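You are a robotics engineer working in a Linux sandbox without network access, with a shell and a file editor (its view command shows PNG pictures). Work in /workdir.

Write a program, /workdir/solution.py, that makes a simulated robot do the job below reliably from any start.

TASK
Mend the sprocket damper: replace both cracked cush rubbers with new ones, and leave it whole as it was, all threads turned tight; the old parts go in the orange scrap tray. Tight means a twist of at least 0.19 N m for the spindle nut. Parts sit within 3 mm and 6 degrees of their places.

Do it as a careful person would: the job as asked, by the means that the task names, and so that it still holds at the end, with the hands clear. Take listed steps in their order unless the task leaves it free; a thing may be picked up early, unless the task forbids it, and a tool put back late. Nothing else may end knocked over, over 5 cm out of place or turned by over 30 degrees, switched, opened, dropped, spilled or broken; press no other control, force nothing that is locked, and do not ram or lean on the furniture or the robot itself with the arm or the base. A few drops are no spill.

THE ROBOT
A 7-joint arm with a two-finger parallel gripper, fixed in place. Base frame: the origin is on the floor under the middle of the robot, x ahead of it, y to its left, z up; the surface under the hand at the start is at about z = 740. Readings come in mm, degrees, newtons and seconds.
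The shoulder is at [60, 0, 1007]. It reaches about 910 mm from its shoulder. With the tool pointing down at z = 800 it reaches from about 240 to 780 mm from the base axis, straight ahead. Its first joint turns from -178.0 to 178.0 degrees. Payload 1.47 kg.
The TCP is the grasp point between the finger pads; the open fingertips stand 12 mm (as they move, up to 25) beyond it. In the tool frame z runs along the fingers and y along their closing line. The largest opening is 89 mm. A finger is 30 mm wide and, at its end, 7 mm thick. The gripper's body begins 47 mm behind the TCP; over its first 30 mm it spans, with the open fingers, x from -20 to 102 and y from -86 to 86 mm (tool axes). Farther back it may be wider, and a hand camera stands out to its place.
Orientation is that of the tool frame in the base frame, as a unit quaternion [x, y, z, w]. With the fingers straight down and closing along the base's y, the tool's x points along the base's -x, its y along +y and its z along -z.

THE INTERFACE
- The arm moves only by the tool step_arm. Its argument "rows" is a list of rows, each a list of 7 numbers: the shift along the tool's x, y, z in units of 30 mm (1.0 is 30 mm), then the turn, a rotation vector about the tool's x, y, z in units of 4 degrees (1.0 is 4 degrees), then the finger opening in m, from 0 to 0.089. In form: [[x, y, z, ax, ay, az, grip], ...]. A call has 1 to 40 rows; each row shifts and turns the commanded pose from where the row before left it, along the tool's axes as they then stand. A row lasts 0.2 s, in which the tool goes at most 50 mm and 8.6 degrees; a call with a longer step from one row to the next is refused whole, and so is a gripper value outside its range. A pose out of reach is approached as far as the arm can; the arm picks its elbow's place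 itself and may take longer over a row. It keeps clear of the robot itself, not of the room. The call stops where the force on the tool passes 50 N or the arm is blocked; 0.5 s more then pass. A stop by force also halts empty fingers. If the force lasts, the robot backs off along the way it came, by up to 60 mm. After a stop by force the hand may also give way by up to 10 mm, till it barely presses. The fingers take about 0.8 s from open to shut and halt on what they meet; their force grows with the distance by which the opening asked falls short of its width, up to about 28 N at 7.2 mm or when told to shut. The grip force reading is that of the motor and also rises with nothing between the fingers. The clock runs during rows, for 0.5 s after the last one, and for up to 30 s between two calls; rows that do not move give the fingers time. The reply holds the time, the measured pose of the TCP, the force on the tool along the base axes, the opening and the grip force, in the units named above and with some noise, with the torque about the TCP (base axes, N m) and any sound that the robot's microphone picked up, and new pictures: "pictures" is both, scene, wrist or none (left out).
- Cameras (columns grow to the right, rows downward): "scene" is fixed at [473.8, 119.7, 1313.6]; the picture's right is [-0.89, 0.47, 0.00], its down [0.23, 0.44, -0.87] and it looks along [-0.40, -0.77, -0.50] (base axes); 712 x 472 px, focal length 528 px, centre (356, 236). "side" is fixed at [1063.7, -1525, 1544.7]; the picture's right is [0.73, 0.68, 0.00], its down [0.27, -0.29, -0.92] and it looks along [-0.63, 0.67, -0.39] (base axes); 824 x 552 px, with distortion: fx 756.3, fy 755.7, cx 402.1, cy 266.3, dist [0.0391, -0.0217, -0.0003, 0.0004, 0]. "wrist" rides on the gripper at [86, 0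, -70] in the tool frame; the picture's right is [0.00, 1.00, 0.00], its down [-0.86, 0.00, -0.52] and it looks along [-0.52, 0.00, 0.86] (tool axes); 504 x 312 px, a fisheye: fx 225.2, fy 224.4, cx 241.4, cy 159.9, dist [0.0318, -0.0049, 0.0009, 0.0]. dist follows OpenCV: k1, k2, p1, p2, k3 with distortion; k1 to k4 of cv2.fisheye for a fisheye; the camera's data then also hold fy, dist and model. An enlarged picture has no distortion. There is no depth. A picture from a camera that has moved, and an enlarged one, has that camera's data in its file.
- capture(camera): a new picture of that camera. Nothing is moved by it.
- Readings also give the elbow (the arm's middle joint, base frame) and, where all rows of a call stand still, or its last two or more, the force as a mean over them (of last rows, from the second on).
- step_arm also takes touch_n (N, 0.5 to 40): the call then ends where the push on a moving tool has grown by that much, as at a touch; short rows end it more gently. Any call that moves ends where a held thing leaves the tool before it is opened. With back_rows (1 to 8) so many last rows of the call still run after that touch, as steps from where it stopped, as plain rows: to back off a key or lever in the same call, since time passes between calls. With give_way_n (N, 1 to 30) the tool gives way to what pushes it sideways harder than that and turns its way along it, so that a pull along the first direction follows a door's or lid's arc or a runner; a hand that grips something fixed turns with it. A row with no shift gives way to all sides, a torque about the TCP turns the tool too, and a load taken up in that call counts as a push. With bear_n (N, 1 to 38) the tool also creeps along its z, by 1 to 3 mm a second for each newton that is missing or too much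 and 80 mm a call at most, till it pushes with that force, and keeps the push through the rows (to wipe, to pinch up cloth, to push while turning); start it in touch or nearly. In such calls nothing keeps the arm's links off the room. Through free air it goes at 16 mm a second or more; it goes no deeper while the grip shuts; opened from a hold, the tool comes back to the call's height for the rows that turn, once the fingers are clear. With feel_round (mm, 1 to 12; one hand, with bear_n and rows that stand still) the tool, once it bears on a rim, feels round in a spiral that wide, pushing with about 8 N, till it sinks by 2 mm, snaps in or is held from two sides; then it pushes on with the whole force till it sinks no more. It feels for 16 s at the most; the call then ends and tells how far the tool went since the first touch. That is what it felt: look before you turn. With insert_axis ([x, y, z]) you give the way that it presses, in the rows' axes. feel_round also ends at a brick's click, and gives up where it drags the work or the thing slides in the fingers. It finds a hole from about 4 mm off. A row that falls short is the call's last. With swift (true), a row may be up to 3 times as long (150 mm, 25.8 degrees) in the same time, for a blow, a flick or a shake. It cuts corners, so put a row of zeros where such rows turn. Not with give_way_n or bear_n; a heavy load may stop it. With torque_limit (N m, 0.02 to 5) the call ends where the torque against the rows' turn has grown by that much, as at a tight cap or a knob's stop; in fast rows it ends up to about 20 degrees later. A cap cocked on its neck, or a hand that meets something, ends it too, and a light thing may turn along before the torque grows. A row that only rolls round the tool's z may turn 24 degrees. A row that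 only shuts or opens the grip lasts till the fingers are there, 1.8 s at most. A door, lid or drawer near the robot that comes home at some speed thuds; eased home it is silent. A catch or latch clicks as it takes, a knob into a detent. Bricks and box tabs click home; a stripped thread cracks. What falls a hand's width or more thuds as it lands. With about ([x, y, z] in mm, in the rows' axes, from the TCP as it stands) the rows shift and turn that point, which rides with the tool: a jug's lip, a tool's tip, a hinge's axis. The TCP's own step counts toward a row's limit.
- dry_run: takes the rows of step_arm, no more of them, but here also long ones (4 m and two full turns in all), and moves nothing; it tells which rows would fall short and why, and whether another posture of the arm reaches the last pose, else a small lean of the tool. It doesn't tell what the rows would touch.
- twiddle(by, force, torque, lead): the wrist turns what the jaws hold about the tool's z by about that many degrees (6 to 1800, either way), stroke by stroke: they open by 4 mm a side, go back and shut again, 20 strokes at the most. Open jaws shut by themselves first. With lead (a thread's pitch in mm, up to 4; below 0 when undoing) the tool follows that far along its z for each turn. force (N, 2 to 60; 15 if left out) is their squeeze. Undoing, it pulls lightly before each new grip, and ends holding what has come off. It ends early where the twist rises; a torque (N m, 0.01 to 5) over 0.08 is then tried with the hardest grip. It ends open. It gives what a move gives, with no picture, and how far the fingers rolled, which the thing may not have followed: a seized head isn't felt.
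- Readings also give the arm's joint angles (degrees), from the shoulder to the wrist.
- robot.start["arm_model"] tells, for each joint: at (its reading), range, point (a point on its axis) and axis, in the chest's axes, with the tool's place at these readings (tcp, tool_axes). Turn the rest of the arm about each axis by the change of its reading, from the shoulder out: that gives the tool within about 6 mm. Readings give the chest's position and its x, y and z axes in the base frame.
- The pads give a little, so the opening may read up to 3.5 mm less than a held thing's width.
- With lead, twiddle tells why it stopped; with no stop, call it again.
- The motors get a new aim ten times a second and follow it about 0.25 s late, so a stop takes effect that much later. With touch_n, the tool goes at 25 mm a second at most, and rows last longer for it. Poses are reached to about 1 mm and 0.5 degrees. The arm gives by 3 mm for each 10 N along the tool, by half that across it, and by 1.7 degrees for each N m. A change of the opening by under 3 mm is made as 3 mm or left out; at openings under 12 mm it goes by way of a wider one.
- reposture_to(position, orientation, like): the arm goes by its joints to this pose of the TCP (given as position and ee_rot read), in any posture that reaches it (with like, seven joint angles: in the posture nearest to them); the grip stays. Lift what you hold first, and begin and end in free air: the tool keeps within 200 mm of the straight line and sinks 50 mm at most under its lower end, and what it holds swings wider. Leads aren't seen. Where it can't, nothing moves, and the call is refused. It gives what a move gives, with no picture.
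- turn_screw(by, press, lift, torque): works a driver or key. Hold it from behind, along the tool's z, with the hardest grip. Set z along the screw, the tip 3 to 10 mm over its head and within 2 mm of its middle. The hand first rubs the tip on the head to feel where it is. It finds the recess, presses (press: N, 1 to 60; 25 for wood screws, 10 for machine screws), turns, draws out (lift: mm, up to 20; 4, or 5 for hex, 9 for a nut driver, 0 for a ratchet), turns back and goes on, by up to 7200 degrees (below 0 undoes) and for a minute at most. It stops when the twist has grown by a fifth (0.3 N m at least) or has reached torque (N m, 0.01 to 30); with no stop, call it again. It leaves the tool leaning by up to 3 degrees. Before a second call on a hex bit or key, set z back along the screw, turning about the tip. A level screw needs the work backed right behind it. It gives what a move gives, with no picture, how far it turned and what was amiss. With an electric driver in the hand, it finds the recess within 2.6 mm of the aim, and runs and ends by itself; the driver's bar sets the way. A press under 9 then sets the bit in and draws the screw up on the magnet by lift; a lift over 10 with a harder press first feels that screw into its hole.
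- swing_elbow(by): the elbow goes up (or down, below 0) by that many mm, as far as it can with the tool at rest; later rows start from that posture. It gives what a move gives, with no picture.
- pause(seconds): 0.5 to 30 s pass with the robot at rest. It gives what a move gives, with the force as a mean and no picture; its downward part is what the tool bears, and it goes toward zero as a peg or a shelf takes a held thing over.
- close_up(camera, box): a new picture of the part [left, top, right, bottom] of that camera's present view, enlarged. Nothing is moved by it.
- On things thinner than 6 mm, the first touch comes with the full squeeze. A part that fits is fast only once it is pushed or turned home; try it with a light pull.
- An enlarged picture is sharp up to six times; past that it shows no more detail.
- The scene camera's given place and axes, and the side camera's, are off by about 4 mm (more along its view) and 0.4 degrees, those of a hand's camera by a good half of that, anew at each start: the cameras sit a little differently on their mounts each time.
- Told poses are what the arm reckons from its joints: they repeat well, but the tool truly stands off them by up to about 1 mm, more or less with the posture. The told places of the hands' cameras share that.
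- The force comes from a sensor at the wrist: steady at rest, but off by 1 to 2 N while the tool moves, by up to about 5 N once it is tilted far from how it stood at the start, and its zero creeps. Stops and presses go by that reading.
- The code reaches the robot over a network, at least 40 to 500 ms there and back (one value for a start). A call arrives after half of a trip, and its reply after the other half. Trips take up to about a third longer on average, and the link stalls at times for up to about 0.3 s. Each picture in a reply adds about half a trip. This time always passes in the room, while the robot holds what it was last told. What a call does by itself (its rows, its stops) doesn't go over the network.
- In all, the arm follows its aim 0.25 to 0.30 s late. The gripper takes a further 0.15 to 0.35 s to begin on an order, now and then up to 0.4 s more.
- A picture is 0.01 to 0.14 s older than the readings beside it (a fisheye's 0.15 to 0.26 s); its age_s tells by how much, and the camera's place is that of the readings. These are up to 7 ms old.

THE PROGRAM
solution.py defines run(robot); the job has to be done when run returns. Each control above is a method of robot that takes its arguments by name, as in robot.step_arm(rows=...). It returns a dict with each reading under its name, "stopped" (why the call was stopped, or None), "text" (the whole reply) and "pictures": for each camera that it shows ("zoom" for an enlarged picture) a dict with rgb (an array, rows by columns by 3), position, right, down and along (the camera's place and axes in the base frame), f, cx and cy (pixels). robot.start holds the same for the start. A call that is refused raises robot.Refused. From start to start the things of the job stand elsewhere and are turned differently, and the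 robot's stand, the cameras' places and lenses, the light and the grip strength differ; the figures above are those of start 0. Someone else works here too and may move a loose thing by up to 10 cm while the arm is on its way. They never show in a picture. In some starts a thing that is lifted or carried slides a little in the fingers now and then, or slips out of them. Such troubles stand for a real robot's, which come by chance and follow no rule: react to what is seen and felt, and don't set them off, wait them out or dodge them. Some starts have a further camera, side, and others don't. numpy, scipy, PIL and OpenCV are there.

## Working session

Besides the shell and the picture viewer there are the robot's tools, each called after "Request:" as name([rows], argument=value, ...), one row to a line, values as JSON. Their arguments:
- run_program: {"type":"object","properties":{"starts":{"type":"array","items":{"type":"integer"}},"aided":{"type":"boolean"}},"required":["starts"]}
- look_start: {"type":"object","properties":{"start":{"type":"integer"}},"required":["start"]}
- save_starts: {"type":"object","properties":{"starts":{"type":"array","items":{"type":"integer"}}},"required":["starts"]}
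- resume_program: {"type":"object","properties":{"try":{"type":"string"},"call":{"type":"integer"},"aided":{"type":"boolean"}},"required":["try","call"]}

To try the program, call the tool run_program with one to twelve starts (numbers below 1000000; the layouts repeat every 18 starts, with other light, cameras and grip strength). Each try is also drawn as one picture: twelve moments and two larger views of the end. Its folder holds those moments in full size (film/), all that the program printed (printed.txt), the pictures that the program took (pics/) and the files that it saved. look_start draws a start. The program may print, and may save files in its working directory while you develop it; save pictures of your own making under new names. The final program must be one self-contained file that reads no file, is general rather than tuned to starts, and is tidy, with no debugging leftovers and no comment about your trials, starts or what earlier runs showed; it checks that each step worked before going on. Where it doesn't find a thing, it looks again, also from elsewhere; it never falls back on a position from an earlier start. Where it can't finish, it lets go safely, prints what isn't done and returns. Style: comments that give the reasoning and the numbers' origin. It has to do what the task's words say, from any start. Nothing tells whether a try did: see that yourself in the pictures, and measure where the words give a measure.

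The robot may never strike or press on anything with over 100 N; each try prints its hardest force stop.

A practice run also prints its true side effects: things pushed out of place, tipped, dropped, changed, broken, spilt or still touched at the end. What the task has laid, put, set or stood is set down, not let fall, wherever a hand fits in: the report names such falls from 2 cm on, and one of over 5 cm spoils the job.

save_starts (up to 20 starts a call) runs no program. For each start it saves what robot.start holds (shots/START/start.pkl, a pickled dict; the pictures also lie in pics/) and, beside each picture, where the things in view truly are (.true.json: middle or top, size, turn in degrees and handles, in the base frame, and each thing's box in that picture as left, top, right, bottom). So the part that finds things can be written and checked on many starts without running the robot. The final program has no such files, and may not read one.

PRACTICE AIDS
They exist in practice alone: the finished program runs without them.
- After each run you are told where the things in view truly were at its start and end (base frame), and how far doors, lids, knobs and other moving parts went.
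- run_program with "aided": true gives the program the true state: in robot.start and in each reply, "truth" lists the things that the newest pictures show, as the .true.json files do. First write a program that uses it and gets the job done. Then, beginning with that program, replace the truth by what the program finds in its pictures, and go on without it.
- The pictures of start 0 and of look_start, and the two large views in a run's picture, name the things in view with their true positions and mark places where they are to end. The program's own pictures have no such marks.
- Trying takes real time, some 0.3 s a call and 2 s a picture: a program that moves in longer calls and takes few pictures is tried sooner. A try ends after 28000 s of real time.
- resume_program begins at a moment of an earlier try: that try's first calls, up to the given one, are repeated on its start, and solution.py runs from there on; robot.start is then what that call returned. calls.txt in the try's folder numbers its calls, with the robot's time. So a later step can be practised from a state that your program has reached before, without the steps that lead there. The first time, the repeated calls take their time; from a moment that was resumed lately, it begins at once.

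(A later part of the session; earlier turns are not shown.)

View /workdir/start0/pics/000_scene.png

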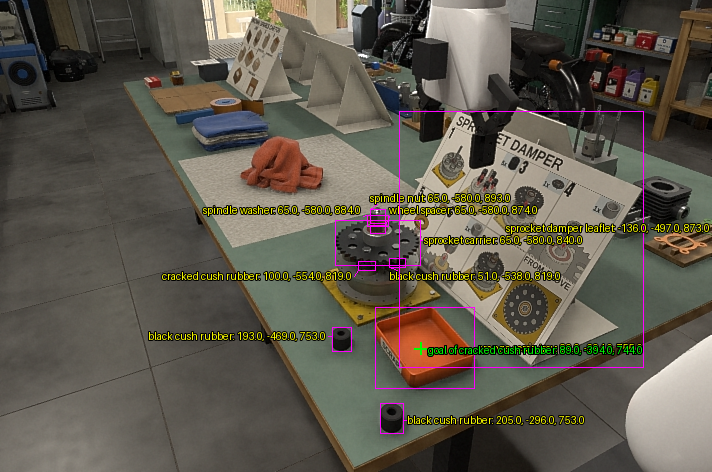

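Request:
run_program(starts=[7,8,9,10,11,12,13,14,15,16,17], aided=true)

```text
start 7: the program ran to its end; ended at 954 s after 348 calls; force stops 0; side effects: none; picture: runs/020_start7/film.png
truly, at the start (base frame, mm): black cush rubber middle [291.0, 327.0, 753.0], turned 165.0 degrees; black cush rubber middle [399.0, 506.0, 819.0], turned -90.0 degrees; black cush rubber middle [244.0, 215.0, 753.0], turned 167.0 degrees; black cush rubber middle [449.0, 438.0, 819.0], turned -90.0 degrees; sprocket carrier middle [435.0, 480.0, 840.0], turned -90.0 degrees; wheel spacer middle [435.0, 480.0, 874.0], turned -90.0 degrees; spindle washer middle [435.0, 480.0, 884.0], turned -90.0 degrees; spindle nut middle [435.0, 480.0, 893.0], turned -90.0 degrees; cracked cush rubber middle [399.0, 454.0, 819.0], turned -90.0 degrees; w scrap top [448.0, 292.0, 744.0], turned 123.0 degrees
truly, at the end (base frame, mm): black cush rubber middle [449.0, 522.0, 819.0], turned 141.0 degrees; black cush rubber middle [399.0, 506.0, 819.0], turned -90.0 degrees; black cush rubber middle [400.0, 454.0, 819.0], turned -165.0 degrees; black cush rubber middle [449.0, 438.0, 819.0], turned -90.0 degrees; sprocket carrier middle [435.0, 480.0, 840.0], turned -90.0 degrees; wheel spacer middle [435.0, 480.0, 874.0], turned -80.0 degrees; spindle washer middle [435.0, 479.0, 884.0], turned -54.0 degrees; spindle nut middle [435.0, 480.0, 893.0], turned -8.0 degrees; cracked cush rubber middle [465.0, 272.0, 757.0], turned -68.0 degrees; cracked cush rubber middle [436.0, 314.0, 757.0], turned -30.0 degrees; w scrap top [448.0, 292.0, 744.0], turned 123.0 degrees; sprocket damper leaflet middle [647.0, 525.0, 873.0], turned -90.0 degrees; orange scrap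 tray middle [448.0, 292.0, 755.0], turned 123.0 degrees
carrier: it slipped out of the fingers
spacer: it slipped out of the fingers
spacer: it slipped out of the fingers

start 8: the program ran to its end; ended at 903 s after 305 calls; force stops 0; side effects: none; picture: runs/020_start8/film.png
truly, at the start (base frame, mm): black cush rubber middle [276.0, 302.0, 753.0], turned 135.0 degrees; black cush rubber middle [399.0, 506.0, 819.0], turned -90.0 degrees; black cush rubber middle [272.0, 422.0, 753.0], turned 170.0 degrees; black cush rubber middle [449.0, 438.0, 819.0], turned -90.0 degrees; sprocket carrier middle [435.0, 480.0, 840.0], turned -90.0 degrees; wheel spacer middle [435.0, 480.0, 874.0], turned -90.0 degrees; spindle washer middle [435.0, 480.0, 884.0], turned -90.0 degrees; spindle nut middle [435.0, 480.0, 893.0], turned -90.0 degrees; cracked cush rubber middle [449.0, 522.0, 819.0], turned -90.0 degrees; cracked cush rubber middle [399.0, 454.0, 819.0], turned -90.0 degrees; w scrap top [437.0, 254.0, 744.0], turned -88.0 degrees; orange scrap tray middle [437.0, 254.0, 755.0], turned -88.0 degrees; sprocket damper leaflet middle [635.0, 479.0, 873.0], turned -88.0 degrees
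truly, at the end (base frame, mm): black cush rubber middle [399.0, 454.0, 819.0], turned 101.0 degrees; black cush rubber middle [399.0, 506.0, 819.0], turned -90.0 degrees; black cush rubber middle [449.0, 522.0, 819.0], turned 176.0 degrees; black cush rubber middle [449.0, 438.0, 819.0], turned -90.0 degrees; sprocket carrier middle [435.0, 480.0, 840.0], turned -91.0 degrees; wheel spacer middle [435.0, 480.0, 874.0], turned -120.0 degrees; spindle washer middle [436.0, 480.0, 884.0], turned -73.0 degrees; spindle nut middle [435.0, 480.0, 893.0], turned -21.0 degrees; cracked cush rubber middle [441.0, 232.0, 757.0], turned 80.0 degrees; cracked cush rubber middle [439.0, 286.0, 757.0], turned -60.0 degrees; w scrap top [437.0, 254.0, 744.0], turned -88.0 degrees; sprocket damper leaflet middle [635.0, 479.0, 873.0], turned -88.0 degrees; orange scrap tray middle [437.0, 254.0, 755.0], turned -88.0 degrees

start 9: the program ran to its end; ended at 883 s after 323 calls; force stops 0; side effects: none; picture: runs/020_start9/film.png
truly, at the start (base frame, mm): black cush rubber middle [324.0, 432.0, 753.0], turned -77.0 degrees; black cush rubber middle [44.0, 549.0, 819.0], turned 0.0 degrees; black cush rubber middle [158.0, 460.0, 753.0], turned -71.0 degrees; black cush rubber middle [112.0, 599.0, 819.0], turned 0.0 degrees; sprocket carrier middle [70.0, 585.0, 840.0], turned 0.0 degrees; wheel spacer middle [70.0, 585.0, 874.0], turned 0.0 degrees; spindle washer middle [70.0, 585.0, 884.0], turned 0.0 degrees; spindle nut middle [70.0, 585.0, 893.0], turned 0.0 degrees; cracked cush rubber middle [96.0, 549.0, 819.0], turned 0.0 degrees; w scrap top [280.0, 559.0, 744.0], turned -131.0 degrees
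truly, at the end (base frame, mm): black cush rubber middle [96.0, 550.0, 819.0], turned -57.0 degrees; black cush rubber middle [44.0, 549.0, 819.0], turned 0.0 degrees; black cush rubber middle [28.0, 599.0, 819.0], turned -21.0 degrees; black cush rubber middle [112.0, 599.0, 819.0], turned 0.0 degrees; sprocket carrier middle [70.0, 585.0, 840.0], turned 0.0 degrees; wheel spacer middle [70.0, 585.0, 874.0], turned -27.0 degrees; spindle washer middle [70.0, 585.0, 884.0], turned 24.0 degrees; spindle nut middle [70.0, 585.0, 893.0], turned 69.0 degrees; cracked cush rubber middle [263.0, 540.0, 757.0], turned 95.0 degrees; cracked cush rubber middle [299.0, 580.0, 757.0], turned -50.0 degrees; w scrap top [280.0, 559.0, 744.0], turned -131.0 degrees; sprocket damper leaflet middle [70.0, 801.0, 873.0], turned 0.0 degrees; orange scrap tray middle [280.0, 559.0, 755.0], turned -131.0 degrees
washer: the fingers shut to 0.0 mm, not on the washer

start 10: the program ran to its end; ended at 872 s after 300 calls; force stops 0; side effects: none; picture: runs/020_start10/film.png
truly, at the start (base frame, mm): black cush rubber middle [496.0, 107.0, 753.0], turned -139.0 degrees; black cush rubber middle [549.0, 256.0, 819.0], turned -90.0 degrees; black cush rubber middle [658.0, 126.0, 753.0], turned 6.0 degrees; black cush rubber middle [599.0, 188.0, 819.0], turned -90.0 degrees; sprocket carrier middle [585.0, 230.0, 840.0], turned -90.0 degrees; wheel spacer middle [585.0, 230.0, 874.0], turned -90.0 degrees; spindle washer middle [585.0, 230.0, 884.0], turned -90.0 degrees; spindle nut middle [585.0, 230.0, 893.0], turned -90.0 degrees; cracked cush rubber middle [599.0, 272.0, 819.0], turned -90.0 degrees; cracked cush rubber middle [549.0, 204.0,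 819.0], turned -90.0 degrees; w scrap top [605.0, 6.0, 744.0], turned -104.0 degrees
truly, at the end (base frame, mm): black cush rubber middle [599.0, 272.0, 819.0], turned -121.0 degrees; black cush rubber middle [549.0, 256.0, 819.0], turned -90.0 degrees; black cush rubber middle [550.0, 204.0, 819.0], turned -25.0 degrees; black cush rubber middle [599.0, 188.0, 819.0], turned -90.0 degrees; sprocket carrier middle [585.0, 230.0, 840.0], turned -89.0 degrees; wheel spacer middle [585.0, 230.0, 874.0], turned -78.0 degrees; spindle washer middle [585.0, 230.0, 884.0], turned -116.0 degrees; spindle nut middle [585.0, 230.0, 893.0], turned 7.0 degrees; cracked cush rubber middle [599.0, -20.0, 757.0], turned 61.0 degrees; cracked cush rubber middle [614.0, 33.0, 757.0], turned -81.0 degrees; w scrap top [605.0, 6.0, 744.0], turned -104.0 degrees; sprocket damper leaflet middle [794.0, 265.0, 873.0], turned -88.0 degrees; orange scrap tray middle [605.0, 6.0, 755.0], turned -104.0 degrees

start 11: the program ran to its end; ended at 936 s after 317 calls; force stops 0; side effects: none; picture: runs/020_start11/film.png
truly, at the start (base frame, mm): black cush rubber middle [435.0, 201.0, 753.0], turned -90.0 degrees; black cush rubber middle [656.0, 150.0, 819.0], turned 180.0 degrees; black cush rubber middle [469.0, 267.0, 753.0], turned 115.0 degrees; black cush rubber middle [588.0, 101.0, 819.0], turned 180.0 degrees; sprocket carrier middle [630.0, 115.0, 840.0], turned 180.0 degrees; wheel spacer middle [630.0, 115.0, 874.0], turned 180.0 degrees; spindle washer middle [630.0, 115.0, 884.0], turned 180.0 degrees; spindle nut middle [630.0, 115.0, 893.0], turned 180.0 degrees; cracked cush rubber middle [672.0, 101.0, 819.0], turned 180.0 degrees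; cracked cush rubber middle [604.0, 150.0, 819.0], turned 180.0 degrees; w scrap top [445.0, 91.0, 744.0], turned -173.0 degrees
truly, at the end (base frame, mm): black cush rubber middle [672.0, 102.0, 819.0], turned -91.0 degrees; black cush rubber middle [656.0, 150.0, 819.0], turned -180.0 degrees; black cush rubber middle [605.0, 151.0, 819.0], turned 86.0 degrees; black cush rubber middle [588.0, 101.0, 819.0], turned 180.0 degrees; sprocket carrier middle [630.0, 115.0, 840.0], turned -180.0 degrees; wheel spacer middle [630.0, 115.0, 874.0], turned 158.0 degrees; spindle washer middle [630.0, 114.0, 884.0], turned 170.0 degrees; spindle nut middle [630.0, 115.0, 893.0], turned -25.0 degrees; cracked cush rubber middle [471.0, 93.0, 757.0], turned -176.0 degrees; cracked cush rubber middle [421.0, 89.0, 757.0], turned -91.0 degrees; w scrap top [445.0, 91.0, 744.0], turned -173.0 degrees; sprocket damper leaflet middle [645.0, -89.0, 873.0], turned 178.0 degrees; orange scrap tray middle [445.0, 91.0, 755.0], turned -173.0 degrees
nut: the fingers shut to 0.0 mm, not on the nut

start 12: the program ran to its end; ended at 973 s after 450 calls; force stops 0; side effects: none; picture: runs/020_start12/film.png
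truly, at the start (base frame, mm): black cush rubber middle [388.0, -40.0, 753.0], turned 107.0 degrees; black cush rubber middle [535.0, -322.0, 819.0], turned 135.0 degrees; black cush rubber middle [423.0, -80.0, 753.0], turned -134.0 degrees; black cush rubber middle [452.0, -309.0, 819.0], turned 135.0 degrees; sprocket carrier middle [492.0, -329.0, 840.0], turned 135.0 degrees; wheel spacer middle [492.0, -329.0, 874.0], turned 135.0 degrees; spindle washer middle [492.0, -329.0, 884.0], turned 135.0 degrees; spindle nut middle [492.0, -329.0, 893.0], turned 135.0 degrees; cracked cush rubber middle [511.0, -368.0, 819.0], turned 135.0 degrees; cracked cush rubber middle [498.0, -285.0, 819.0], turned 135.0 degrees; w scrap top [356.0, -173.0, 744.0], turned 140.0 degrees; orange scrap tray middle [356.0, -173.0, 755.0], turned 140.0 degrees
truly, at the end (base frame, mm): black cush rubber middle [512.0, -368.0, 819.0], turned 143.0 degrees; black cush rubber middle [535.0, -322.0, 819.0], turned 135.0 degrees; black cush rubber middle [499.0, -286.0, 819.0], turned 135.0 degrees; black cush rubber middle [452.0, -309.0, 819.0], turned 135.0 degrees; sprocket carrier middle [492.0, -329.0, 840.0], turned 135.0 degrees; wheel spacer middle [491.0, -328.0, 874.0], turned 171.0 degrees; spindle washer middle [491.0, -329.0, 884.0], turned 105.0 degrees; spindle nut middle [577.0, -389.0, 752.0], turned 95.0 degrees; cracked cush rubber middle [345.0, -150.0, 757.0], turned 129.0 degrees; cracked cush rubber middle [377.0, -191.0, 757.0], turned -15.0 degrees; w scrap top [356.0, -173.0, 744.0], turned 140.0 degrees; sprocket damper leaflet middle [349.0, -487.0, 873.0], turned 135.0 degrees; orange scrap tray middle [356.0, -173.0, 755.0], turned 140.0 degrees
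nut: it slipped out of the fingers
nut: it slipped out of the fingers
nut: the nut is not seen in one place
nut: the nut is not seen in one place
nut: the nut is not seen in one place
nut: the nut is not seen in one place
Not done: the nut could not be brought to its place

start 13: the program ran to its end; ended at 983 s after 358 calls; force stops 0; side effects: none; picture: runs/020_start13/film.png
truly, at the start (base frame, mm): black cush rubber middle [348.0, 343.0, 753.0], turned -135.0 degrees; black cush rubber middle [449.0, 356.0, 819.0], turned -90.0 degrees; black cush rubber middle [323.0, 153.0, 753.0], turned -39.0 degrees; sprocket carrier middle [485.0, 330.0, 840.0], turned -90.0 degrees; wheel spacer middle [485.0, 330.0, 874.0], turned -90.0 degrees; spindle washer middle [485.0, 330.0, 884.0], turned -90.0 degrees; spindle nut middle [485.0, 330.0, 893.0], turned -90.0 degrees; cracked cush rubber middle [499.0, 372.0, 819.0], turned -90.0 degrees; w scrap top [461.0, 143.0, 744.0], turned 111.0 degrees; orange scrap tray middle [461.0, 143.0, 755.0], turned 111.0 degrees
truly, at the end (base frame, mm): black cush rubber middle [450.0, 304.0, 819.0], turned -9.0 degrees; black cush rubber middle [449.0, 356.0, 819.0], turned -90.0 degrees; black cush rubber middle [499.0, 372.0, 819.0], turned -48.0 degrees; sprocket carrier middle [485.0, 330.0, 840.0], turned -90.0 degrees; wheel spacer middle [485.0, 331.0, 874.0], turned -89.0 degrees; spindle washer middle [485.0, 330.0, 884.0], turned -89.0 degrees; spindle nut middle [485.0, 330.0, 893.0], turned 29.0 degrees; cracked cush rubber middle [474.0, 121.0, 757.0], turned -84.0 degrees; cracked cush rubber middle [454.0, 172.0, 757.0], turned -55.0 degrees; w scrap top [461.0, 143.0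, 744.0], turned 111.0 degrees; sprocket damper leaflet middle [699.0, 314.0, 873.0], turned -91.0 degrees; orange scrap tray middle [461.0, 143.0, 755.0], turned 111.0 degrees
carrier: it slipped out of the fingers
carrier: stopped in row 2: the held thing left the tool; the commanded pose is now the measured one
carrier: it slipped out of the fingers
nut: it slipped out of the fingers

start 14: the program ran to its end; ended at 936 s after 314 calls; force stops 0; side effects: none; picture: runs/020_start14/film.png
truly, at the start (base frame, mm): black cush rubber middle [47.0, -606.0, 753.0], turned 17.0 degrees; black cush rubber middle [216.0, -561.0, 819.0], turned -135.0 degrees; black cush rubber middle [-66.0, -697.0, 753.0], turned -89.0 degrees; sprocket carrier middle [223.0, -604.0, 840.0], turned -135.0 degrees; wheel spacer middle [223.0, -604.0, 874.0], turned -135.0 degrees; spindle washer middle [223.0, -604.0, 884.0], turned -135.0 degrees; spindle nut middle [223.0, -604.0, 893.0], turned -135.0 degrees; cracked cush rubber middle [262.0, -584.0, 819.0], turned -135.0 degrees; cracked cush rubber middle [180.0, -598.0, 819.0], turned -135.0 degrees; w scrap top [62.0, -756.0, 744.0], turned -43.0 degrees
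truly, at the end (base frame, mm): black cush rubber middle [262.0, -585.0, 819.0], turned -18.0 degrees; black cush rubber middle [216.0, -561.0, 819.0], turned -135.0 degrees; black cush rubber middle [179.0, -598.0, 819.0], turned -146.0 degrees; sprocket carrier middle [223.0, -605.0, 840.0], turned -135.0 degrees; wheel spacer middle [223.0, -604.0, 874.0], turned -132.0 degrees; spindle washer middle [223.0, -604.0, 884.0], turned -149.0 degrees; spindle nut middle [223.0, -604.0, 893.0], turned -32.0 degrees; cracked cush rubber middle [60.0, -722.0, 757.0], turned -44.0 degrees; cracked cush rubber middle [101.0, -760.0, 757.0], turned -64.0 degrees; w scrap top [65.0, -755.0, 744.0], turned -42.0 degrees; sprocket damper leaflet middle [347.0, -773.0, 873.0], turned -137.0 degrees; orange scrap tray middle [65.0, -755.0, 755.0], turned -42.0 degrees
washer: it slipped out of the fingers

start 15: the program ran to its end; ended at 679 s after 303 calls; force stops 0; side effects: none; picture: runs/020_start15/film.png
truly, at the start (base frame, mm): black cush rubber middle [665.0, 247.0, 753.0], turned 84.0 degrees; black cush rubber middle [656.0, 150.0, 819.0], turned 180.0 degrees; black cush rubber middle [500.0, 211.0, 753.0], turned 103.0 degrees; black cush rubber middle [588.0, 101.0, 819.0], turned 180.0 degrees; sprocket carrier middle [630.0, 115.0, 840.0], turned 180.0 degrees; wheel spacer middle [630.0, 115.0, 874.0], turned 180.0 degrees; spindle washer middle [630.0, 115.0, 884.0], turned 180.0 degrees; spindle nut middle [630.0, 115.0, 893.0], turned 180.0 degrees; cracked cush rubber middle [672.0, 101.0, 819.0], turned 180.0 degrees; cracked cush rubber middle [604.0, 150.0, 819.0], turned 180.0 degrees; w scrap top [441.0, 94.0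, 744.0], turned 16.0 degrees; sprocket damper leaflet middle [618.0, -98.0, 873.0], turned 180.0 degrees; orange scrap tray middle [441.0, 94.0, 755.0], turned 16.0 degrees
truly, at the end (base frame, mm): black cush rubber middle [630.0, 71.0, 819.0], turned 180.0 degrees; black cush rubber middle [605.0, 150.0, 819.0], turned 112.0 degrees; black cush rubber middle [656.0, 150.0, 819.0], turned 180.0 degrees; black cush rubber middle [500.0, 211.0, 753.0], turned 103.0 degrees; black cush rubber middle [588.0, 101.0, 819.0], turned 180.0 degrees; sprocket carrier middle [387.0, 260.0, 766.0], turned 178.0 degrees; wheel spacer middle [552.0, 231.0, 748.0], turned -135.0 degrees; spindle washer middle [531.0, 280.0, 742.0], turned 139.0 degrees; spindle nut middle [593.0, 251.0, 747.0], turned 150.0 degrees; cracked cush rubber middle [467.0, 103.0, 757.0], turned -174.0 degrees; cracked cush rubber middle [416.0, 87.0, 757.0], turned -80.0 degrees; w scrap top [441.0, 94.0, 744.0], turned 16.0 degrees; orange scrap tray middle [441.0, 94.0, 755.0], turned 16.0 degrees; sprocket damper leaflet middle [618.0, -98.0, 873.0], turned 180.0 degrees
new rubber: the new rubber is not home
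new rubber: the new rubber is not home
new rubber: the new rubber is not home
new rubber: the new rubber did not go on
new rubber: it slipped out of the fingers
new rubber: the new rubber is not home
Not done: the new rubber could not be brought to its place

start 16: the program ran to its end; ended at 891 s after 330 calls; force stops 0; side effects: none; picture: runs/020_start16/film.png
truly, at the start (base frame, mm): black cush rubber middle [553.0, -259.0, 753.0], turned -39.0 degrees; black cush rubber middle [535.0, -393.0, 819.0], turned 135.0 degrees; black cush rubber middle [404.0, -112.0, 753.0], turned -126.0 degrees; black cush rubber middle [452.0, -379.0, 819.0], turned 135.0 degrees; sprocket carrier middle [492.0, -399.0, 840.0], turned 135.0 degrees; wheel spacer middle [492.0, -399.0, 874.0], turned 135.0 degrees; spindle washer middle [492.0, -399.0, 884.0], turned 135.0 degrees; spindle nut middle [492.0, -399.0, 893.0], turned 135.0 degrees; cracked cush rubber middle [511.0, -439.0, 819.0], turned 135.0 degrees; cracked cush rubber middle [498.0, -356.0, 819.0], turned 135.0 degrees; w scrap top [342.0, -253.0, 744.0], turned -178.0 degrees; orange scrap tray middle [342.0, -253.0, 755.0], turned -178.0 degrees; sprocket damper leaflet middle [317.0, -530.0, 873.0], turned 137.0 degrees
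truly, at the end (base frame, mm): black cush rubber middle [499.0, -356.0, 819.0], turned -65.0 degrees; black cush rubber middle [535.0, -393.0, 819.0], turned 135.0 degrees; black cush rubber middle [512.0, -439.0, 819.0], turned -91.0 degrees; black cush rubber middle [452.0, -379.0, 819.0], turned 135.0 degrees; sprocket carrier middle [492.0, -399.0, 840.0], turned 135.0 degrees; wheel spacer middle [492.0, -399.0, 874.0], turned 62.0 degrees; spindle washer middle [492.0, -400.0, 884.0], turned -170.0 degrees; spindle nut middle [492.0, -399.0, 893.0], turned -126.0 degrees; cracked cush rubber middle [369.0, -242.0, 757.0], turned 171.0 degrees; cracked cush rubber middle [319.0, -256.0, 757.0], turned 84.0 degrees; w scrap top [342.0, -253.0, 744.0], turned -178.0 degrees; sprocket damper leaflet middle [317.0, -530.0, 873.0], turned 137.0 degrees; orange scrap tray middle [342.0, -253.0, 755.0], turned -178.0 degrees
spacer: it slipped out of the fingers
new rubber: the fingers shut to 0.0 mm, not on the new rubber

start 17: the program ran to its end; ended at 950 s after 334 calls; force stops 0; side effects: none; picture: runs/020_start17/film.png
truly, at the start (base frame, mm): black cush rubber middle [201.0, 621.0, 753.0], turned -65.0 degrees; black cush rubber middle [322.0, 606.0, 819.0], turned -135.0 degrees; black cush rubber middle [262.0, 731.0, 753.0], turned -27.0 degrees; black cush rubber middle [309.0, 523.0, 819.0], turned -135.0 degrees; sprocket carrier middle [329.0, 562.0, 840.0], turned -135.0 degrees; wheel spacer middle [329.0, 562.0, 874.0], turned -135.0 degrees; spindle washer middle [329.0, 562.0, 884.0], turned -135.0 degrees; spindle nut middle [329.0, 562.0, 893.0], turned -135.0 degrees; cracked cush rubber middle [368.0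, 582.0, 819.0], turned -135.0 degrees; cracked cush rubber middle [285.0, 569.0, 819.0], turned -135.0 degrees; w scrap top [130.0, 490.0, 744.0], turned -126.0 degrees; orange scrap tray middle [130.0, 490.0, 755.0], turned -126.0 degrees
truly, at the end (base frame, mm): black cush rubber middle [285.0, 570.0, 819.0], turned 49.0 degrees; black cush rubber middle [322.0, 606.0, 819.0], turned -135.0 degrees; black cush rubber middle [368.0, 582.0, 819.0], turned -49.0 degrees; black cush rubber middle [309.0, 523.0, 819.0], turned -135.0 degrees; sprocket carrier middle [329.0, 562.0, 840.0], turned -135.0 degrees; wheel spacer middle [329.0, 562.0, 874.0], turned -100.0 degrees; spindle washer middle [329.0, 562.0, 884.0], turned -178.0 degrees; spindle nut middle [329.0, 562.0, 893.0], turned 173.0 degrees; cracked cush rubber middle [116.0, 472.0, 757.0], turned -80.0 degrees; cracked cush rubber middle [146.0, 515.0, 757.0], turned -103.0 degrees; w scrap top [130.0, 490.0, 744.0], turned -126.0 degrees; sprocket damper leaflet middle [463.0, 402.0, 873.0], turned -132.0 degrees; orange scrap tray middle [130.0, 490.0, 755.0], turned -126.0 degrees
nut: it slipped out of the fingers
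```

```bash
cd /workdir; grep -E '^!!|BIG|none|Trace|Error' runs/020_start*/log.txt | cut -c1-200 | sed 's/runs.020_//; s/.log.txt//' | grep -v 'start12.*SIGHT' | head -80
```

```text
start10:  INHAND cracked rubber d [ 0.2 -0.1  0.4] tilt 4 dyaw 0 BIG
start10:  INHAND cracked rubber d [0.4 0.5 0.6] tilt 6 dyaw 0 BIG
start11:!! nut: the fingers shut to 0.0 mm, not on the nut
start11:  SIGHT nut half 20 score 0.08 none true ([439.0, 255.0, 747.0], -26.0, 0) err False
start12:!! nut: it slipped out of the fingers
start12:!! nut: it slipped out of the fingers
start12:!! nut: the nut is not seen in one place
start12:!! nut: the nut is not seen in one place
start12:!! nut: the nut is not seen in one place
start12:!! nut: the nut is not seen in one place
start12:!! Not done: the nut could not be brought to its place
start13:  INHAND carrier d [ 14.3 -15.4  41.3] tilt 0 dyaw -21 BIG
start13:!! carrier: it slipped out of the fingers
start13:  INHAND cracked rubber d [-0.5 -0.4  0.8] tilt 4 dyaw 0 BIG
start13:  INHAND cracked rubber d [-1.3 -0.8 -0.5] tilt 4 dyaw 0 BIG
start13:!! carrier: stopped in row 2: the held thing left the tool; the commanded pose is now the measured one
start13:!! carrier: it slipped out of the fingers
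start13:!! nut: it slipped out of the fingers
start14:  INHAND cracked rubber d [-0.1 -0.8 -0.5] tilt 5 dyaw 0 BIG
start14:  INHAND cracked rubber d [ 0.3 -0.3  0.3] tilt 15 dyaw -0 BIG
start14:!! washer: it slipped out of the fingers
start15:  INHAND cracked rubber d [ 0.6 -1.   0.6] tilt 5 dyaw 0 BIG
start15:  INHAND new rubber d [ 2.6  1.  -1. ] tilt 0 dyaw 0 BIG
start15:!! new rubber: the new rubber is not home
start15:  INHAND new rubber d [ 1.8 -1.5  1.7] tilt 1 dyaw 0 BIG
start15:!! new rubber: the new rubber is not home
start15:  INHAND new rubber d [ 1.2 -1.   3.8] tilt 0 dyaw -0 BIG
start15:!! new rubber: the new rubber is not home
start15:  INHAND new rubber d [ 0.6 -0.6  5.9] tilt 3 dyaw 0 BIG
start15:!! new rubber: the new rubber did not go on
start15:  INHAND new rubber d [ 0.7 -0.8  6.9] tilt 2 dyaw 0 BIG
start15:!! new rubber: it slipped out of the fingers
start15:  SIGHT new rubber half 3 score 0.39 none true ([602.0, 150.0, 824.0], 61.0, 15) err False
start15:  SIGHT new rubber half 80 score 0.48 none true ([602.0, 150.0, 824.0], 61.0, 15) err False
start15:  SIGHT new rubber half 80 score 0.42 none true ([500.0, 211.0, 753.0], 103.0, 0) err False
start15:  SIGHT new rubber half 80 score 0.24 none true ([500.0, 211.0, 753.0], 103.0, 0) err False
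start15:  SIGHT new rubber half 80 score 0.37 none true ([630.0, 71.0, 819.0], 180.0, 0) err False
start15:  SIGHT new rubber half 80 score 0.33 none true ([500.0, 211.0, 753.0], 103.0, 0) err False
start15:  SIGHT new rubber half 80 score 0.36 none true ([588.0, 101.0, 819.0], 180.0, 0) err False
start15:  INHAND new rubber d [ 1.9  2.9 -3.7] tilt 3 dyaw -0 BIG
start15:!! new rubber: the new rubber is not home
start15:!! Not done: the new rubber could not be brought to its place
start16:!! spacer: it slipped out of the fingers
start16:!! new rubber: the fingers shut to 0.0 mm, not on the new rubber
start16:  SIGHT new rubber half 20 score 0.12 none true ([583.0, -253.0, 753.0], -39.0, 0) err False
start17:!! nut: it slipped out of the fingers
start17:  INHAND new rubber d [3.4 0.3 0.7] tilt 0 dyaw -0 BIG
start17:  INHAND new rubber d [ 1.1 -0.6  3.4] tilt 0 dyaw 0 BIG
start7:!! carrier: it slipped out of the fingers
start7:  INHAND cracked rubber d [ 0.5 -0.7  0.9] tilt 4 dyaw 0 BIG
start7:  INHAND carrier d [-0.7 -0.4  5.3] tilt 0 dyaw 0 BIG
start7:!! spacer: it slipped out of the fingers
start7:!! spacer: it slipped out of the fingers
start8:  INHAND nut d [-0.1  1.8  5.5] tilt 2 dyaw -0 BIG
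start8:  INHAND carrier d [ 1.5 -0.7  5.8] tilt 0 dyaw 0 BIG
start8:  INHAND carrier d [-1.9 -0.6  5.9] tilt 0 dyaw 0 BIG
start9:!! washer: the fingers shut to 0.0 mm, not on the washer
start9:  SIGHT washer half 20 score 0.03 none true ([-90.0, 488.0, 742.0], 34.0, 0) err False
start9:  SIGHT washer half 80 score 0.45 none true ([-90.0, 488.0, 742.0], 34.0, 0) err False
start9:  SIGHT washer half 80 score 0.24 none true ([-90.0, 488.0, 742.0], 34.0, 0) err False
```

```bash
cd /workdir; grep -n -E '^>|^!!|FELT|INHAND|SIGHT' runs/020_start15/log.txt | cut -c1-200 | tail -50
```

```text
87:> park carrier #83 t306
91:  INHAND carrier d [0.  0.2 0.3] tilt 0 dyaw -0 
97:  SIGHT carrier half 20 score 0.86 [385.9 260.3 739.2  52.2] true ([387.0, 260.0, 766.0], 178.0, 0) err [-1.1  0.3]
98:> inspect_rubbers #92 t320
107:> take_off cracked rubber #102 t335
116:> scrap cracked rubber #109 t348
123:  INHAND cracked rubber d [-0.5 -1.2 -0.3] tilt 0 dyaw -0 
129:  SIGHT cracked rubber half 20 score 0.82 [414.5  86.  743.2  -0. ] true ([416.0, 87.0, 757.0], -80.0, 0) err [-1.5 -1. ]
130:> take_off cracked rubber #122 t365
140:> scrap cracked rubber #130 t382
146:  INHAND cracked rubber d [ 0.6 -1.   0.6] tilt 5 dyaw 0 BIG
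152:  SIGHT cracked rubber half 20 score 0.83 [465.9 102.3 743.2   0. ] true ([467.0, 103.0, 757.0], -174.0, 0) err [-1.1 -0.7]
153:> pick_up new rubber #142 t397
158:  SIGHT new rubber half 20 score 0.91 [664.4 245.  739.2   0. ] true ([665.0, 247.0, 753.0], 84.0, 0) err [-0.6 -2. ]
165:> fit_rubber new rubber #152 t413
169:  INHAND new rubber d [ 2.6  1.  -1. ] tilt 0 dyaw 0 BIG
176:> press_home new rubber #161 t429
190:!! new rubber: the new rubber is not home
191:> take_off new rubber #174 t446
201:> fit_rubber new rubber #182 t459
205:  INHAND new rubber d [ 1.8 -1.5  1.7] tilt 1 dyaw 0 BIG
211:> press_home new rubber #190 t479
225:!! new rubber: the new rubber is not home
226:> take_off new rubber #203 t495
234:> fit_rubber new rubber #209 t507
237:  INHAND new rubber d [ 1.2 -1.   3.8] tilt 0 dyaw -0 BIG
243:> press_home new rubber #216 t522
257:!! new rubber: the new rubber is not home
258:> take_off new rubber #229 t538
267:> fit_rubber new rubber #236 t552
271:  INHAND new rubber d [ 0.6 -0.6  5.9] tilt 3 dyaw 0 BIG
284:!! new rubber: the new rubber did not go on
286:> fit_rubber new rubber #252 t592
289:  INHAND new rubber d [ 0.7 -0.8  6.9] tilt 2 dyaw 0 BIG
296:!! new rubber: it slipped out of the fingers
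299:> hunt new rubber #262 t618
302:  SIGHT new rubber half 3 score 0.39 none true ([602.0, 150.0, 824.0], 61.0, 15) err False
303:  SIGHT new rubber half 80 score 0.48 none true ([602.0, 150.0, 824.0], 61.0, 15) err False
304:  SIGHT new rubber half 80 score 0.42 none true ([500.0, 211.0, 753.0], 103.0, 0) err False
305:  SIGHT new rubber half 80 score 0.24 none true ([500.0, 211.0, 753.0], 103.0, 0) err False
306:  SIGHT new rubber half 80 score 0.37 none true ([630.0, 71.0, 819.0], 180.0, 0) err False
307:  SIGHT new rubber half 80 score 0.33 none true ([500.0, 211.0, 753.0], 103.0, 0) err False
308:  SIGHT new rubber half 80 score 0.36 none true ([588.0, 101.0, 819.0], 180.0, 0) err False
311:  SIGHT new rubber half 3 score 0.73 [600.8 147.1 805.2   0. ] true ([602.0, 150.0, 824.0], 61.0, 15) err [-1.2 -2.9]
312:> take_off new rubber #274 t628
321:> fit_rubber new rubber #281 t641
325:  INHAND new rubber d [ 1.9  2.9 -3.7] tilt 3 dyaw -0 BIG
331:> press_home new rubber #289 t661
346:!! new rubber: the new rubber is not home
347:!! Not done: the new rubber could not be brought to its place
```

```bash
cd /workdir; sed -n 153,236p runs/020_start15/log.txt | cut -c1-210; head -3 runs/020_start15/log.txt | cut -c1-200; grep SURVEY runs/020_start15/log.txt
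```

```text
> pick_up new rubber #142 t397
  HEAD 65 room 21 [667.2 245.2 739.2]
      #143 t398 step 6  [465.2, 101.7, 966.4] F [0.1, 0.0, -0.2] gap 42.4 0.0 q7 10.7 ez 1290  
      #144 t401 step 10  [667.2, 245.6, 965.7] F [0.5, -0.3, -0.3] gap 42.4 0.0 q7 -56.5 ez 1179  
      #145 t403 step 7  [666.7, 245.2, 853.2] F [-0.1, -0.2, -0.1] gap 42.4 0.0 q7 -60.0 ez 1162  
  SIGHT new rubber half 20 score 0.91 [664.4 245.  739.2   0. ] true ([665.0, 247.0, 753.0], 84.0, 0) err [-0.6 -2. ]
      #147 t405 step 5  [664.6, 246.0, 795.8] F [0.0, 0.0, 0.0] gap 42.4 0.0 q7 -61.8 ez 1143  
      #148 t406 step 2  [664.1, 245.2, 796.1] F [0.1, -0.1, -0.3] gap 42.4 0.2 q7 -61.9 ez 1144  
      #149 t408 step 6 {'touch_n': 4} [664.3, 245.2, 778.2] F [0.1, -0.3, -0.2] gap 42.4 0.1 q7 -62.2 ez 1136  
      #150 t409 step 1  [665.0, 244.8, 778.6] F [0.2, -0.4, 1.0] gap 26.0 27.9 q7 -62.1 ez 1137  
      #151 t410 step 4  [664.1, 245.0, 798.5] F [0.0, -0.5, -0.3] gap 26.0 27.8 q7 -61.5 ez 1145  
      #152 t413 step 9  [663.7, 245.3, 966.5] F [0.0, -0.2, -0.6] gap 26.0 28.1 q7 -56.5 ez 1185  
> fit_rubber new rubber #152 t413
  HEAD 155 room 3 [603.9 150.4 805.2]
      #153 t416 step 12  [604.0, 152.4, 966.7] F [0.1, -0.2, -0.2] gap 26.0 27.8 q7 -148.5 ez 1261  
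      #154 t418 step 6  [604.1, 150.7, 870.4] F [0.0, 0.0, -0.1] gap 26.0 28.1 q7 -151.4 ez 1246  
  INHAND new rubber d [ 2.6  1.  -1. ] tilt 0 dyaw 0 BIG
      #156 t419 step 4 {'touch_n': 3} [604.8, 150.4, 858.7] F [0.2, -0.3, -0.4] gap 26.0 27.5 q7 -151.8 ez 1242  
      #157 t420 step 2  [604.8, 150.5, 858.7] F [0.0, -0.2, -0.4] gap 26.0 27.8 q7 -151.8 ez 1242  
      #158 t421 step 2  [603.9, 151.0, 858.6] F [-0.1, -0.3, -0.4] gap 26.0 27.7 q7 -151.7 ez 1243  
      #159 t426 step 10 {'bear_n': 15, 'feel_round': 3} [606.9, 150.9, 847.0] F [0.2, -0.7, 0.3] gap 26.0 28.1 q7 -152.3 ez 1239 row 10: it sank and bears again, or is held from two sides;  the tool went since 
      #160 t427 step 1  [606.9, 150.9, 846.9] F [-0.2, -0.2, -0.2] gap 42.0 0.0 q7 -152.3 ez 1239  
      #161 t429 step 4  [607.0, 151.2, 867.9] F [-0.2, -0.4, -0.3] gap 42.0 0.0 q7 -151.3 ez 1245  
> press_home new rubber #161 t429
      #162 t430 step 1  [606.8, 151.0, 867.7] F [0.0, -0.1, -0.1] gap 0.0 20.8 q7 -151.4 ez 1245  
      #163 t432 step 2 {'touch_n': 3} [604.1, 150.4, 859.8] F [0.1, -0.1, 0.4] gap 0.0 21.9 q7 -151.7 ez 1244 row 2: TOUCH now lies on the row's line, as far along as the 
      #164 t433 step 6 {'touch_n': 2} [604.0, 150.3, 859.8] F [0.0, -0.1, -0.3] gap 0.0 20.5 q7 -151.7 ez 1244 row 3: TOUCH now lies on the row's line, as far along as the 
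      #165 t434 step 3  [604.2, 150.3, 859.8] F [-5.4, -1.1, 10.1] gap 0.0 21.7 q7 -151.8 ez 1244  
      #166 t435 step 3  [604.1, 150.0, 858.4] F [-6.5, -1.3, 16.7] gap 0.0 22.0 q7 -151.9 ez 1244  
      #167 t437 step 3  [603.8, 150.1, 856.0] F [-5.3, -1.4, 21.3] gap 0.0 21.2 q7 -151.9 ez 1244  
      #168 t438 step 3  [603.9, 149.8, 854.8] F [-5.2, -1.2, 27.6] gap 0.0 20.4 q7 -152.0 ez 1244  
      #169 t439 step 2  [603.7, 150.0, 854.1] F [-6.5, -1.2, 34.4] gap 0.0 20.6 q7 -152.1 ez 1244  
      #170 t440 step 1  [603.7, 149.9, 853.9] F [-4.3, -0.8, 35.3] gap 0.0 20.7 q7 -152.1 ez 1245  
      #171 t441 step 6  [603.9, 150.2, 863.6] F [-0.3, -0.3, -0.4] gap 0.0 20.8 q7 -151.0 ez 1245  
      #172 t442 step 2 {'touch_n': 3} [604.1, 150.4, 858.0] F [-0.2, -0.3, -0.3] gap 0.0 21.0 q7 -151.2 ez 1242  
      #173 t444 step 5 {'touch_n': 2} [603.8, 150.6, 857.1] F [-0.5, -0.4, 0.4] gap 0.0 20.9 q7 -151.2 ez 1242 row 4: TOUCH now lies on the row's line, as far along as the 
      #174 t446 step 6  [604.1, 150.2, 966.1] F [0.0, -0.1, -0.5] gap 0.0 20.5 q7 -147.4 ez 1263  
!! new rubber: the new rubber is not home
> take_off new rubber #174 t446
  HEAD 150 room 5 [606.8 150.1 807.6]
      #175 t447 step 5  [607.2, 150.0, 891.5] F [-0.3, -0.3, -0.1] gap 42.4 0.0 q7 -144.9 ez 1250  
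      #176 t448 step 3  [606.3, 149.8, 863.9] F [-0.2, -0.1, -0.2] gap 42.4 0.1 q7 -145.7 ez 1245  
      #177 t450 step 2  [607.1, 151.0, 864.1] F [-0.2, -0.3, -0.2] gap 42.4 0.1 q7 -145.6 ez 1244  
      #178 t450 step 2  [606.4, 150.1, 865.0] F [0.0, -0.1, -0.4] gap 42.4 0.2 q7 -145.6 ez 1244  
      #179 t452 step 6 {'touch_n': 4} [606.9, 150.8, 846.7] F [-0.1, -0.3, -0.4] gap 42.4 0.0 q7 -145.8 ez 1240  
      #180 t454 step 1  [606.5, 149.6, 847.3] F [-2.1, -2.2, 0.4] gap 26.4 27.7 q7 -145.8 ez 1240  
      #181 t457 step 11  [606.9, 150.2, 877.3] F [-0.2, 0.0, -0.7] gap 26.4 27.6 q7 -145.3 ez 1248  
      #182 t459 step 9  [606.2, 150.0, 967.2] F [-0.2, -0.3, -0.5] gap 26.0 27.1 q7 -142.3 ez 1264  
> fit_rubber new rubber #182 t459
  HEAD 95 room 3 [603.9 150.4 805.2]
      #183 t461 step 7  [603.3, 151.0, 966.6] F [-0.4, -0.4, -0.6] gap 26.0 27.7 q7 -89.9 ez 1262  
      #184 t463 step 6  [602.7, 150.0, 871.4] F [-0.2, -0.5, -0.6] gap 26.0 28.3 q7 -93.7 ez 1245  
  INHAND new rubber d [ 1.8 -1.5  1.7] tilt 1 dyaw 0 BIG
      #186 t465 step 5 {'touch_n': 3} [602.5, 151.0, 859.2] F [0.0, -0.6, -0.4] gap 26.0 28.0 q7 -94.8 ez 1241  
      #187 t466 step 2  [602.8, 150.5, 859.1] F [-0.2, -0.4, -0.4] gap 26.0 27.5 q7 -94.3 ez 1240  
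      #188 t476 step 10 {'bear_n': 15, 'feel_round': 3} [605.1, 149.4, 849.4] F [1.0, -0.2, 0.0] gap 26.0 28.0 q7 -95.1 ez 1237 row 10: it sank and bears again, or is held from two sides;  the tool went since t
      #189 t477 step 1  [605.0, 149.3, 849.4] F [-0.1, -0.5, -0.2] gap 42.0 0.0 q7 -95.1 ez 1237  
      #190 t479 step 4  [605.4, 149.5, 869.7] F [-0.1, -0.1, -0.4] gap 42.0 0.0 q7 -94.1 ez 1242  
> press_home new rubber #190 t479
      #191 t480 step 1  [605.2, 149.4, 869.4] F [-0.2, -0.3, -0.4] gap 0.0 22.9 q7 -94.1 ez 1242  
      #192 t482 step 3 {'touch_n': 3} [603.5, 150.2, 859.4] F [-0.8, -0.5, 0.3] gap 0.0 22.9 q7 -94.1 ez 1240 row 3: TOUCH now lies on the row's line, as far along as the 
      #193 t483 step 6 {'touch_n': 2} [603.5, 150.4, 859.4] F [-0.5, -0.2, 0.3] gap 0.0 22.6 q7 -94.1 ez 1240 row 3: TOUCH now lies on the row's line, as far along as the 
      #194 t484 step 3  [604.0, 150.1, 859.2] F [-4.6, -1.1, 10.3] gap 0.0 23.0 q7 -94.2 ez 1241  
      #195 t485 step 3  [604.0, 149.6, 857.2] F [-6.4, -1.6, 16.7] gap 0.0 21.9 q7 -94.4 ez 1241  
      #196 t487 step 3  [603.7, 149.6, 855.6] F [-7.7, -2.2, 22.7] gap 0.0 22.4 q7 -94.2 ez 1241  
      #197 t488 step 3  [603.7, 149.5, 854.6] F [-8.4, -1.6, 30.2] gap 0.0 21.8 q7 -94.2 ez 1241  
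      #198 t489 step 2  [603.4, 149.5, 854.1] F [-6.0, -1.2, 34.2] gap 0.0 22.7 q7 -94.2 ez 1242  
      #199 t490 step 1  [603.3, 149.6, 854.0] F [-4.1, -0.7, 35.4] gap 0.0 22.9 q7 -94.3 ez 1242  
      #200 t491 step 6  [604.0, 150.4, 862.8] F [0.0, -0.2, -0.1] gap 0.0 22.5 q7 -93.4 ez 1243  
      #201 t492 step 1 {'touch_n': 3} [604.3, 150.2, 858.7] F [0.4, -0.1, 0.3] gap 0.0 22.4 q7 -93.5 ez 1242  
      #202 t494 step 5 {'touch_n': 2} [603.9, 150.2, 856.9] F [0.0, -0.1, -0.1] gap 0.0 22.8 q7 -93.5 ez 1242 row 4: TOUCH now lies on the row's line, as far along as the 
      #203 t495 step 6  [603.3, 150.3, 966.0] F [0.1, -0.2, -0.5] gap 0.0 22.7 q7 -89.1 ez 1264  
!! new rubber: the new rubber is not home
> take_off new rubber #203 t495
  HEAD 100 room 5 [605.7 149.8 809.7]
      #204 t497 step 5  [605.6, 150.4, 893.7] F [-0.2, -0.1, -0.5] gap 41.6 0.0 q7 -96.0 ez 1249  
      #205 t498 step 3  [605.7, 149.5, 866.0] F [0.0, -0.1, -0.3] gap 41.6 0.1 q7 -97.4 ez 1243  
      #206 t500 step 6 {'touch_n': 4} [606.1, 149.4, 848.6] F [0.0, -0.4, 0.1] gap 41.6 0.1 q7 -98.0 ez 1239  
      #207 t502 step 1  [605.6, 149.4, 848.8] F [-2.6, -0.5, 0.8] gap 26.0 27.5 q7 -97.9 ez 1239  
      #208 t505 step 11  [606.0, 150.0, 878.8] F [-0.1, -0.2, -0.6] gap 26.0 28.0 q7 -96.5 ez 1248  
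      #209 t507 step 9  [605.8, 149.3, 966.2] F [0.1, -0.3, -0.6] gap 26.0 27.2 q7 -94.1 ez 1262  
> fit_rubber new rubber #209 t507
  HEAD 100 room 3 [603.9 150.4 805.2]
      #210 t509 step 6  [603.1, 149.6, 868.9] F [-0.4, -0.3, -0.1] gap 26.0 28.1 q7 -96.8 ez 1246  
> survey #0 t0
      #1 t3 step 9  [626.5, 116.5, 1059.2] F [0.0, 0.1, 0.1] gap 88.8 0.1 q7 -114.5 ez 1226  
      #3 t6 step 6  [627.0, 117.9, 956.4] F [0.2, 0.2, 0.0] gap 0.0 23.2 q7 -110.7 ez 1213  
  SURVEY z 739.2 mount [-1.1  2.8  3.6  0.1  0.   0.1] misfit 0.14 hub [629.7 114.7] [-0.3 -0.3] tray [447.4  93.5 739.2  16.4] spares [array([667.2, 245.2]), array([503.7, 209.2])]
```

```bash
cd /workdir; grep -n -B12 -A14 '^!! nut: it slipped' runs/020_start12/log.txt | cut -c1-220 | head -80
```

```text
320-> pick_up nut #279 t710
321-  HEAD 270 room 10 [ 583.6 -430.9  740.7]
322-      #280 t712 step 1  [491.4, -329.5, 955.6] F [1.1, -0.1, -0.3] gap 39.6 0.1 q7 60.2 ez 1267  
323-      #281 t714 step 6  [583.3, -430.4, 955.8] F [0.7, -0.1, -0.1] gap 39.6 0.1 q7 39.2 ez 1159  
324-      #282 t717 step 7  [583.8, -431.1, 842.7] F [0.6, 0.0, -0.4] gap 39.6 0.1 q7 36.7 ez 1139  
325-  SIGHT nut half 20 score 0.99 [ 584.  -430.3  740.7  -59.8] true ([584.0, -430.0, 747.0], 0.0, 0) err [-0.  -0.3]
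326-      #284 t719 step 5  [584.3, -429.6, 787.1] F [1.0, -0.2, -0.2] gap 39.6 0.1 q7 34.9 ez 1119  
327-      #285 t720 step 2  [584.3, -429.8, 787.2] F [1.0, -0.3, -0.1] gap 39.6 0.0 q7 34.9 ez 1119  
328-      #286 t722 step 2  [584.2, -430.9, 786.2] F [1.0, -0.4, 0.1] gap 39.6 0.0 q7 34.9 ez 1118  
329-      #287 t724 step 6 {'touch_n': 4} [583.9, -431.1, 768.0] F [0.5, 0.2, -0.7] gap 39.6 0.2 q7 34.6 ez 1111  
330-      #288 t726 step 1  [583.9, -431.2, 768.3] F [0.6, -0.6, 0.2] gap 23.9 28.0 q7 35.0 ez 1109  
331-      #289 t727 step 4  [584.0, -430.8, 788.4] F [0.7, 0.2, -0.3] gap 0.0 22.4 q7 35.3 ez 1117 row 4: the held thing left the tool; the commanded pose is n 
332:!! nut: it slipped out of the fingers
333-      #290 t729 step 1  [584.0, -430.8, 788.3] F [0.6, 0.0, -0.3] gap 40.0 0.0 q7 35.4 ez 1117  
334-      #291 t733 step 17  [583.6, -429.9, 956.1] F [1.2, -0.6, -0.5] gap 40.0 0.1 q7 39.7 ez 1157  
335-> hunt nut #291 t733
336-      #292 t736 step 7  [583.3, -429.4, 989.3] F [1.3, 0.3, -0.6] gap 88.7 0.0 q7 -8.6 ez 1176  
337-      #293 t737 step 2  [583.3, -429.4, 989.1] F [0.8, 0.0, -0.6] gap 88.7 0.0 q7 -8.5 ez 1175  
338-  SIGHT nut half 80 score 0.96 [ 584.  -430.5  740.7  -60.8] true ([583.0, -429.0, 747.0], -1.0, 0) err [ 1.  -1.5]
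339-> pick_up nut #294 t737
340-  HEAD 269 room 11 [ 584.  -430.5  740.7]
341-      #295 t740 step 7  [583.4, -430.7, 956.5] F [0.8, -0.3, 0.1] gap 40.0 0.1 q7 39.9 ez 1160  
342-      #296 t742 step 7  [584.3, -430.1, 842.7] F [0.9, -0.2, -0.4] gap 40.0 0.1 q7 37.3 ez 1140  
343-  SIGHT nut half 20 score 0.99 [ 583.1 -430.2  740.7  -60.7] true ([583.0, -429.0, 747.0], -1.0, 0) err [ 0.1 -1.2]
344-      #298 t745 step 5  [583.2, -430.1, 786.6] F [0.7, 0.1, -0.2] gap 40.0 0.0 q7 36.4 ez 1121  
345-      #299 t747 step 6 {'touch_n': 4} [583.2, -430.6, 767.7] F [1.1, -0.3, -0.2] gap 39.6 0.1 q7 36.1 ez 1113  
346-      #300 t748 step 1  [583.2, -430.5, 767.9] F [1.1, -0.3, 0.3] gap 23.9 28.0 q7 36.1 ez 1113  
347-      #301 t750 step 4  [583.2, -430.3, 788.0] F [1.3, -0.3, -0.8] gap 23.9 28.3 q7 36.5 ez 1122  
348-      #302 t752 step 9  [583.7, -430.5, 892.8] F [1.3, 0.0, -0.6] gap 0.0 22.4 q7 38.2 ez 1152 row 6: the held thing left the tool; the commanded pose is n 
349:!! nut: it slipped out of the fingers
350-      #303 t754 step 1  [583.7, -430.5, 893.1] F [0.8, 0.0, -0.4] gap 40.0 0.0 q7 38.2 ez 1152  
351-      #304 t756 step 7  [583.2, -430.9, 955.1] F [1.4, 0.0, -0.3] gap 40.0 0.1 q7 40.0 ez 1160  
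352-> hunt nut #304 t756
353-      #305 t758 step 7  [583.2, -429.3, 987.4] F [1.2, 0.2, -0.5] gap 88.7 0.2 q7 -8.4 ez 1176  
354-      #306 t760 step 2  [583.1, -429.3, 987.7] F [1.3, -0.1, -0.4] gap 88.7 0.0 q7 -8.3 ez 1176  
355-  SIGHT nut half 80 score 0.45 none true ([577.0, -389.0, 752.0], 95.0, 90) err False
356-  SIGHT nut half 80 score 0.47 [ 497.6 -435.1  740.7  -63.8] true ([577.0, -389.0, 752.0], 95.0, 90) err [-79.4 -46.1]
357-> pick_up nut #308 t760
358-  HEAD 266 room -7 [ 497.6 -435.1  740.7]
359-      #309 t763 step 8  [498.3, -434.7, 956.3] F [0.8, -0.1, -0.6] gap 39.6 0.0 q7 35.0 ez 1219  
360-      #310 t766 step 7  [496.9, -434.8, 843.9] F [0.8, -0.3, -0.3] gap 39.6 0.1 q7 31.8 ez 1195  
361-  SIGHT nut half 20 score 0.37 none true ([577.0, -389.0, 752.0], 95.0, 90) err False
362-> hunt nut #311 t766
363-      #312 t768 step 6  [497.4, -434.5, 956.7] F [1.2, 0.1, 0.3] gap 88.7 0.0 q7 35.0 ez 1220  
```

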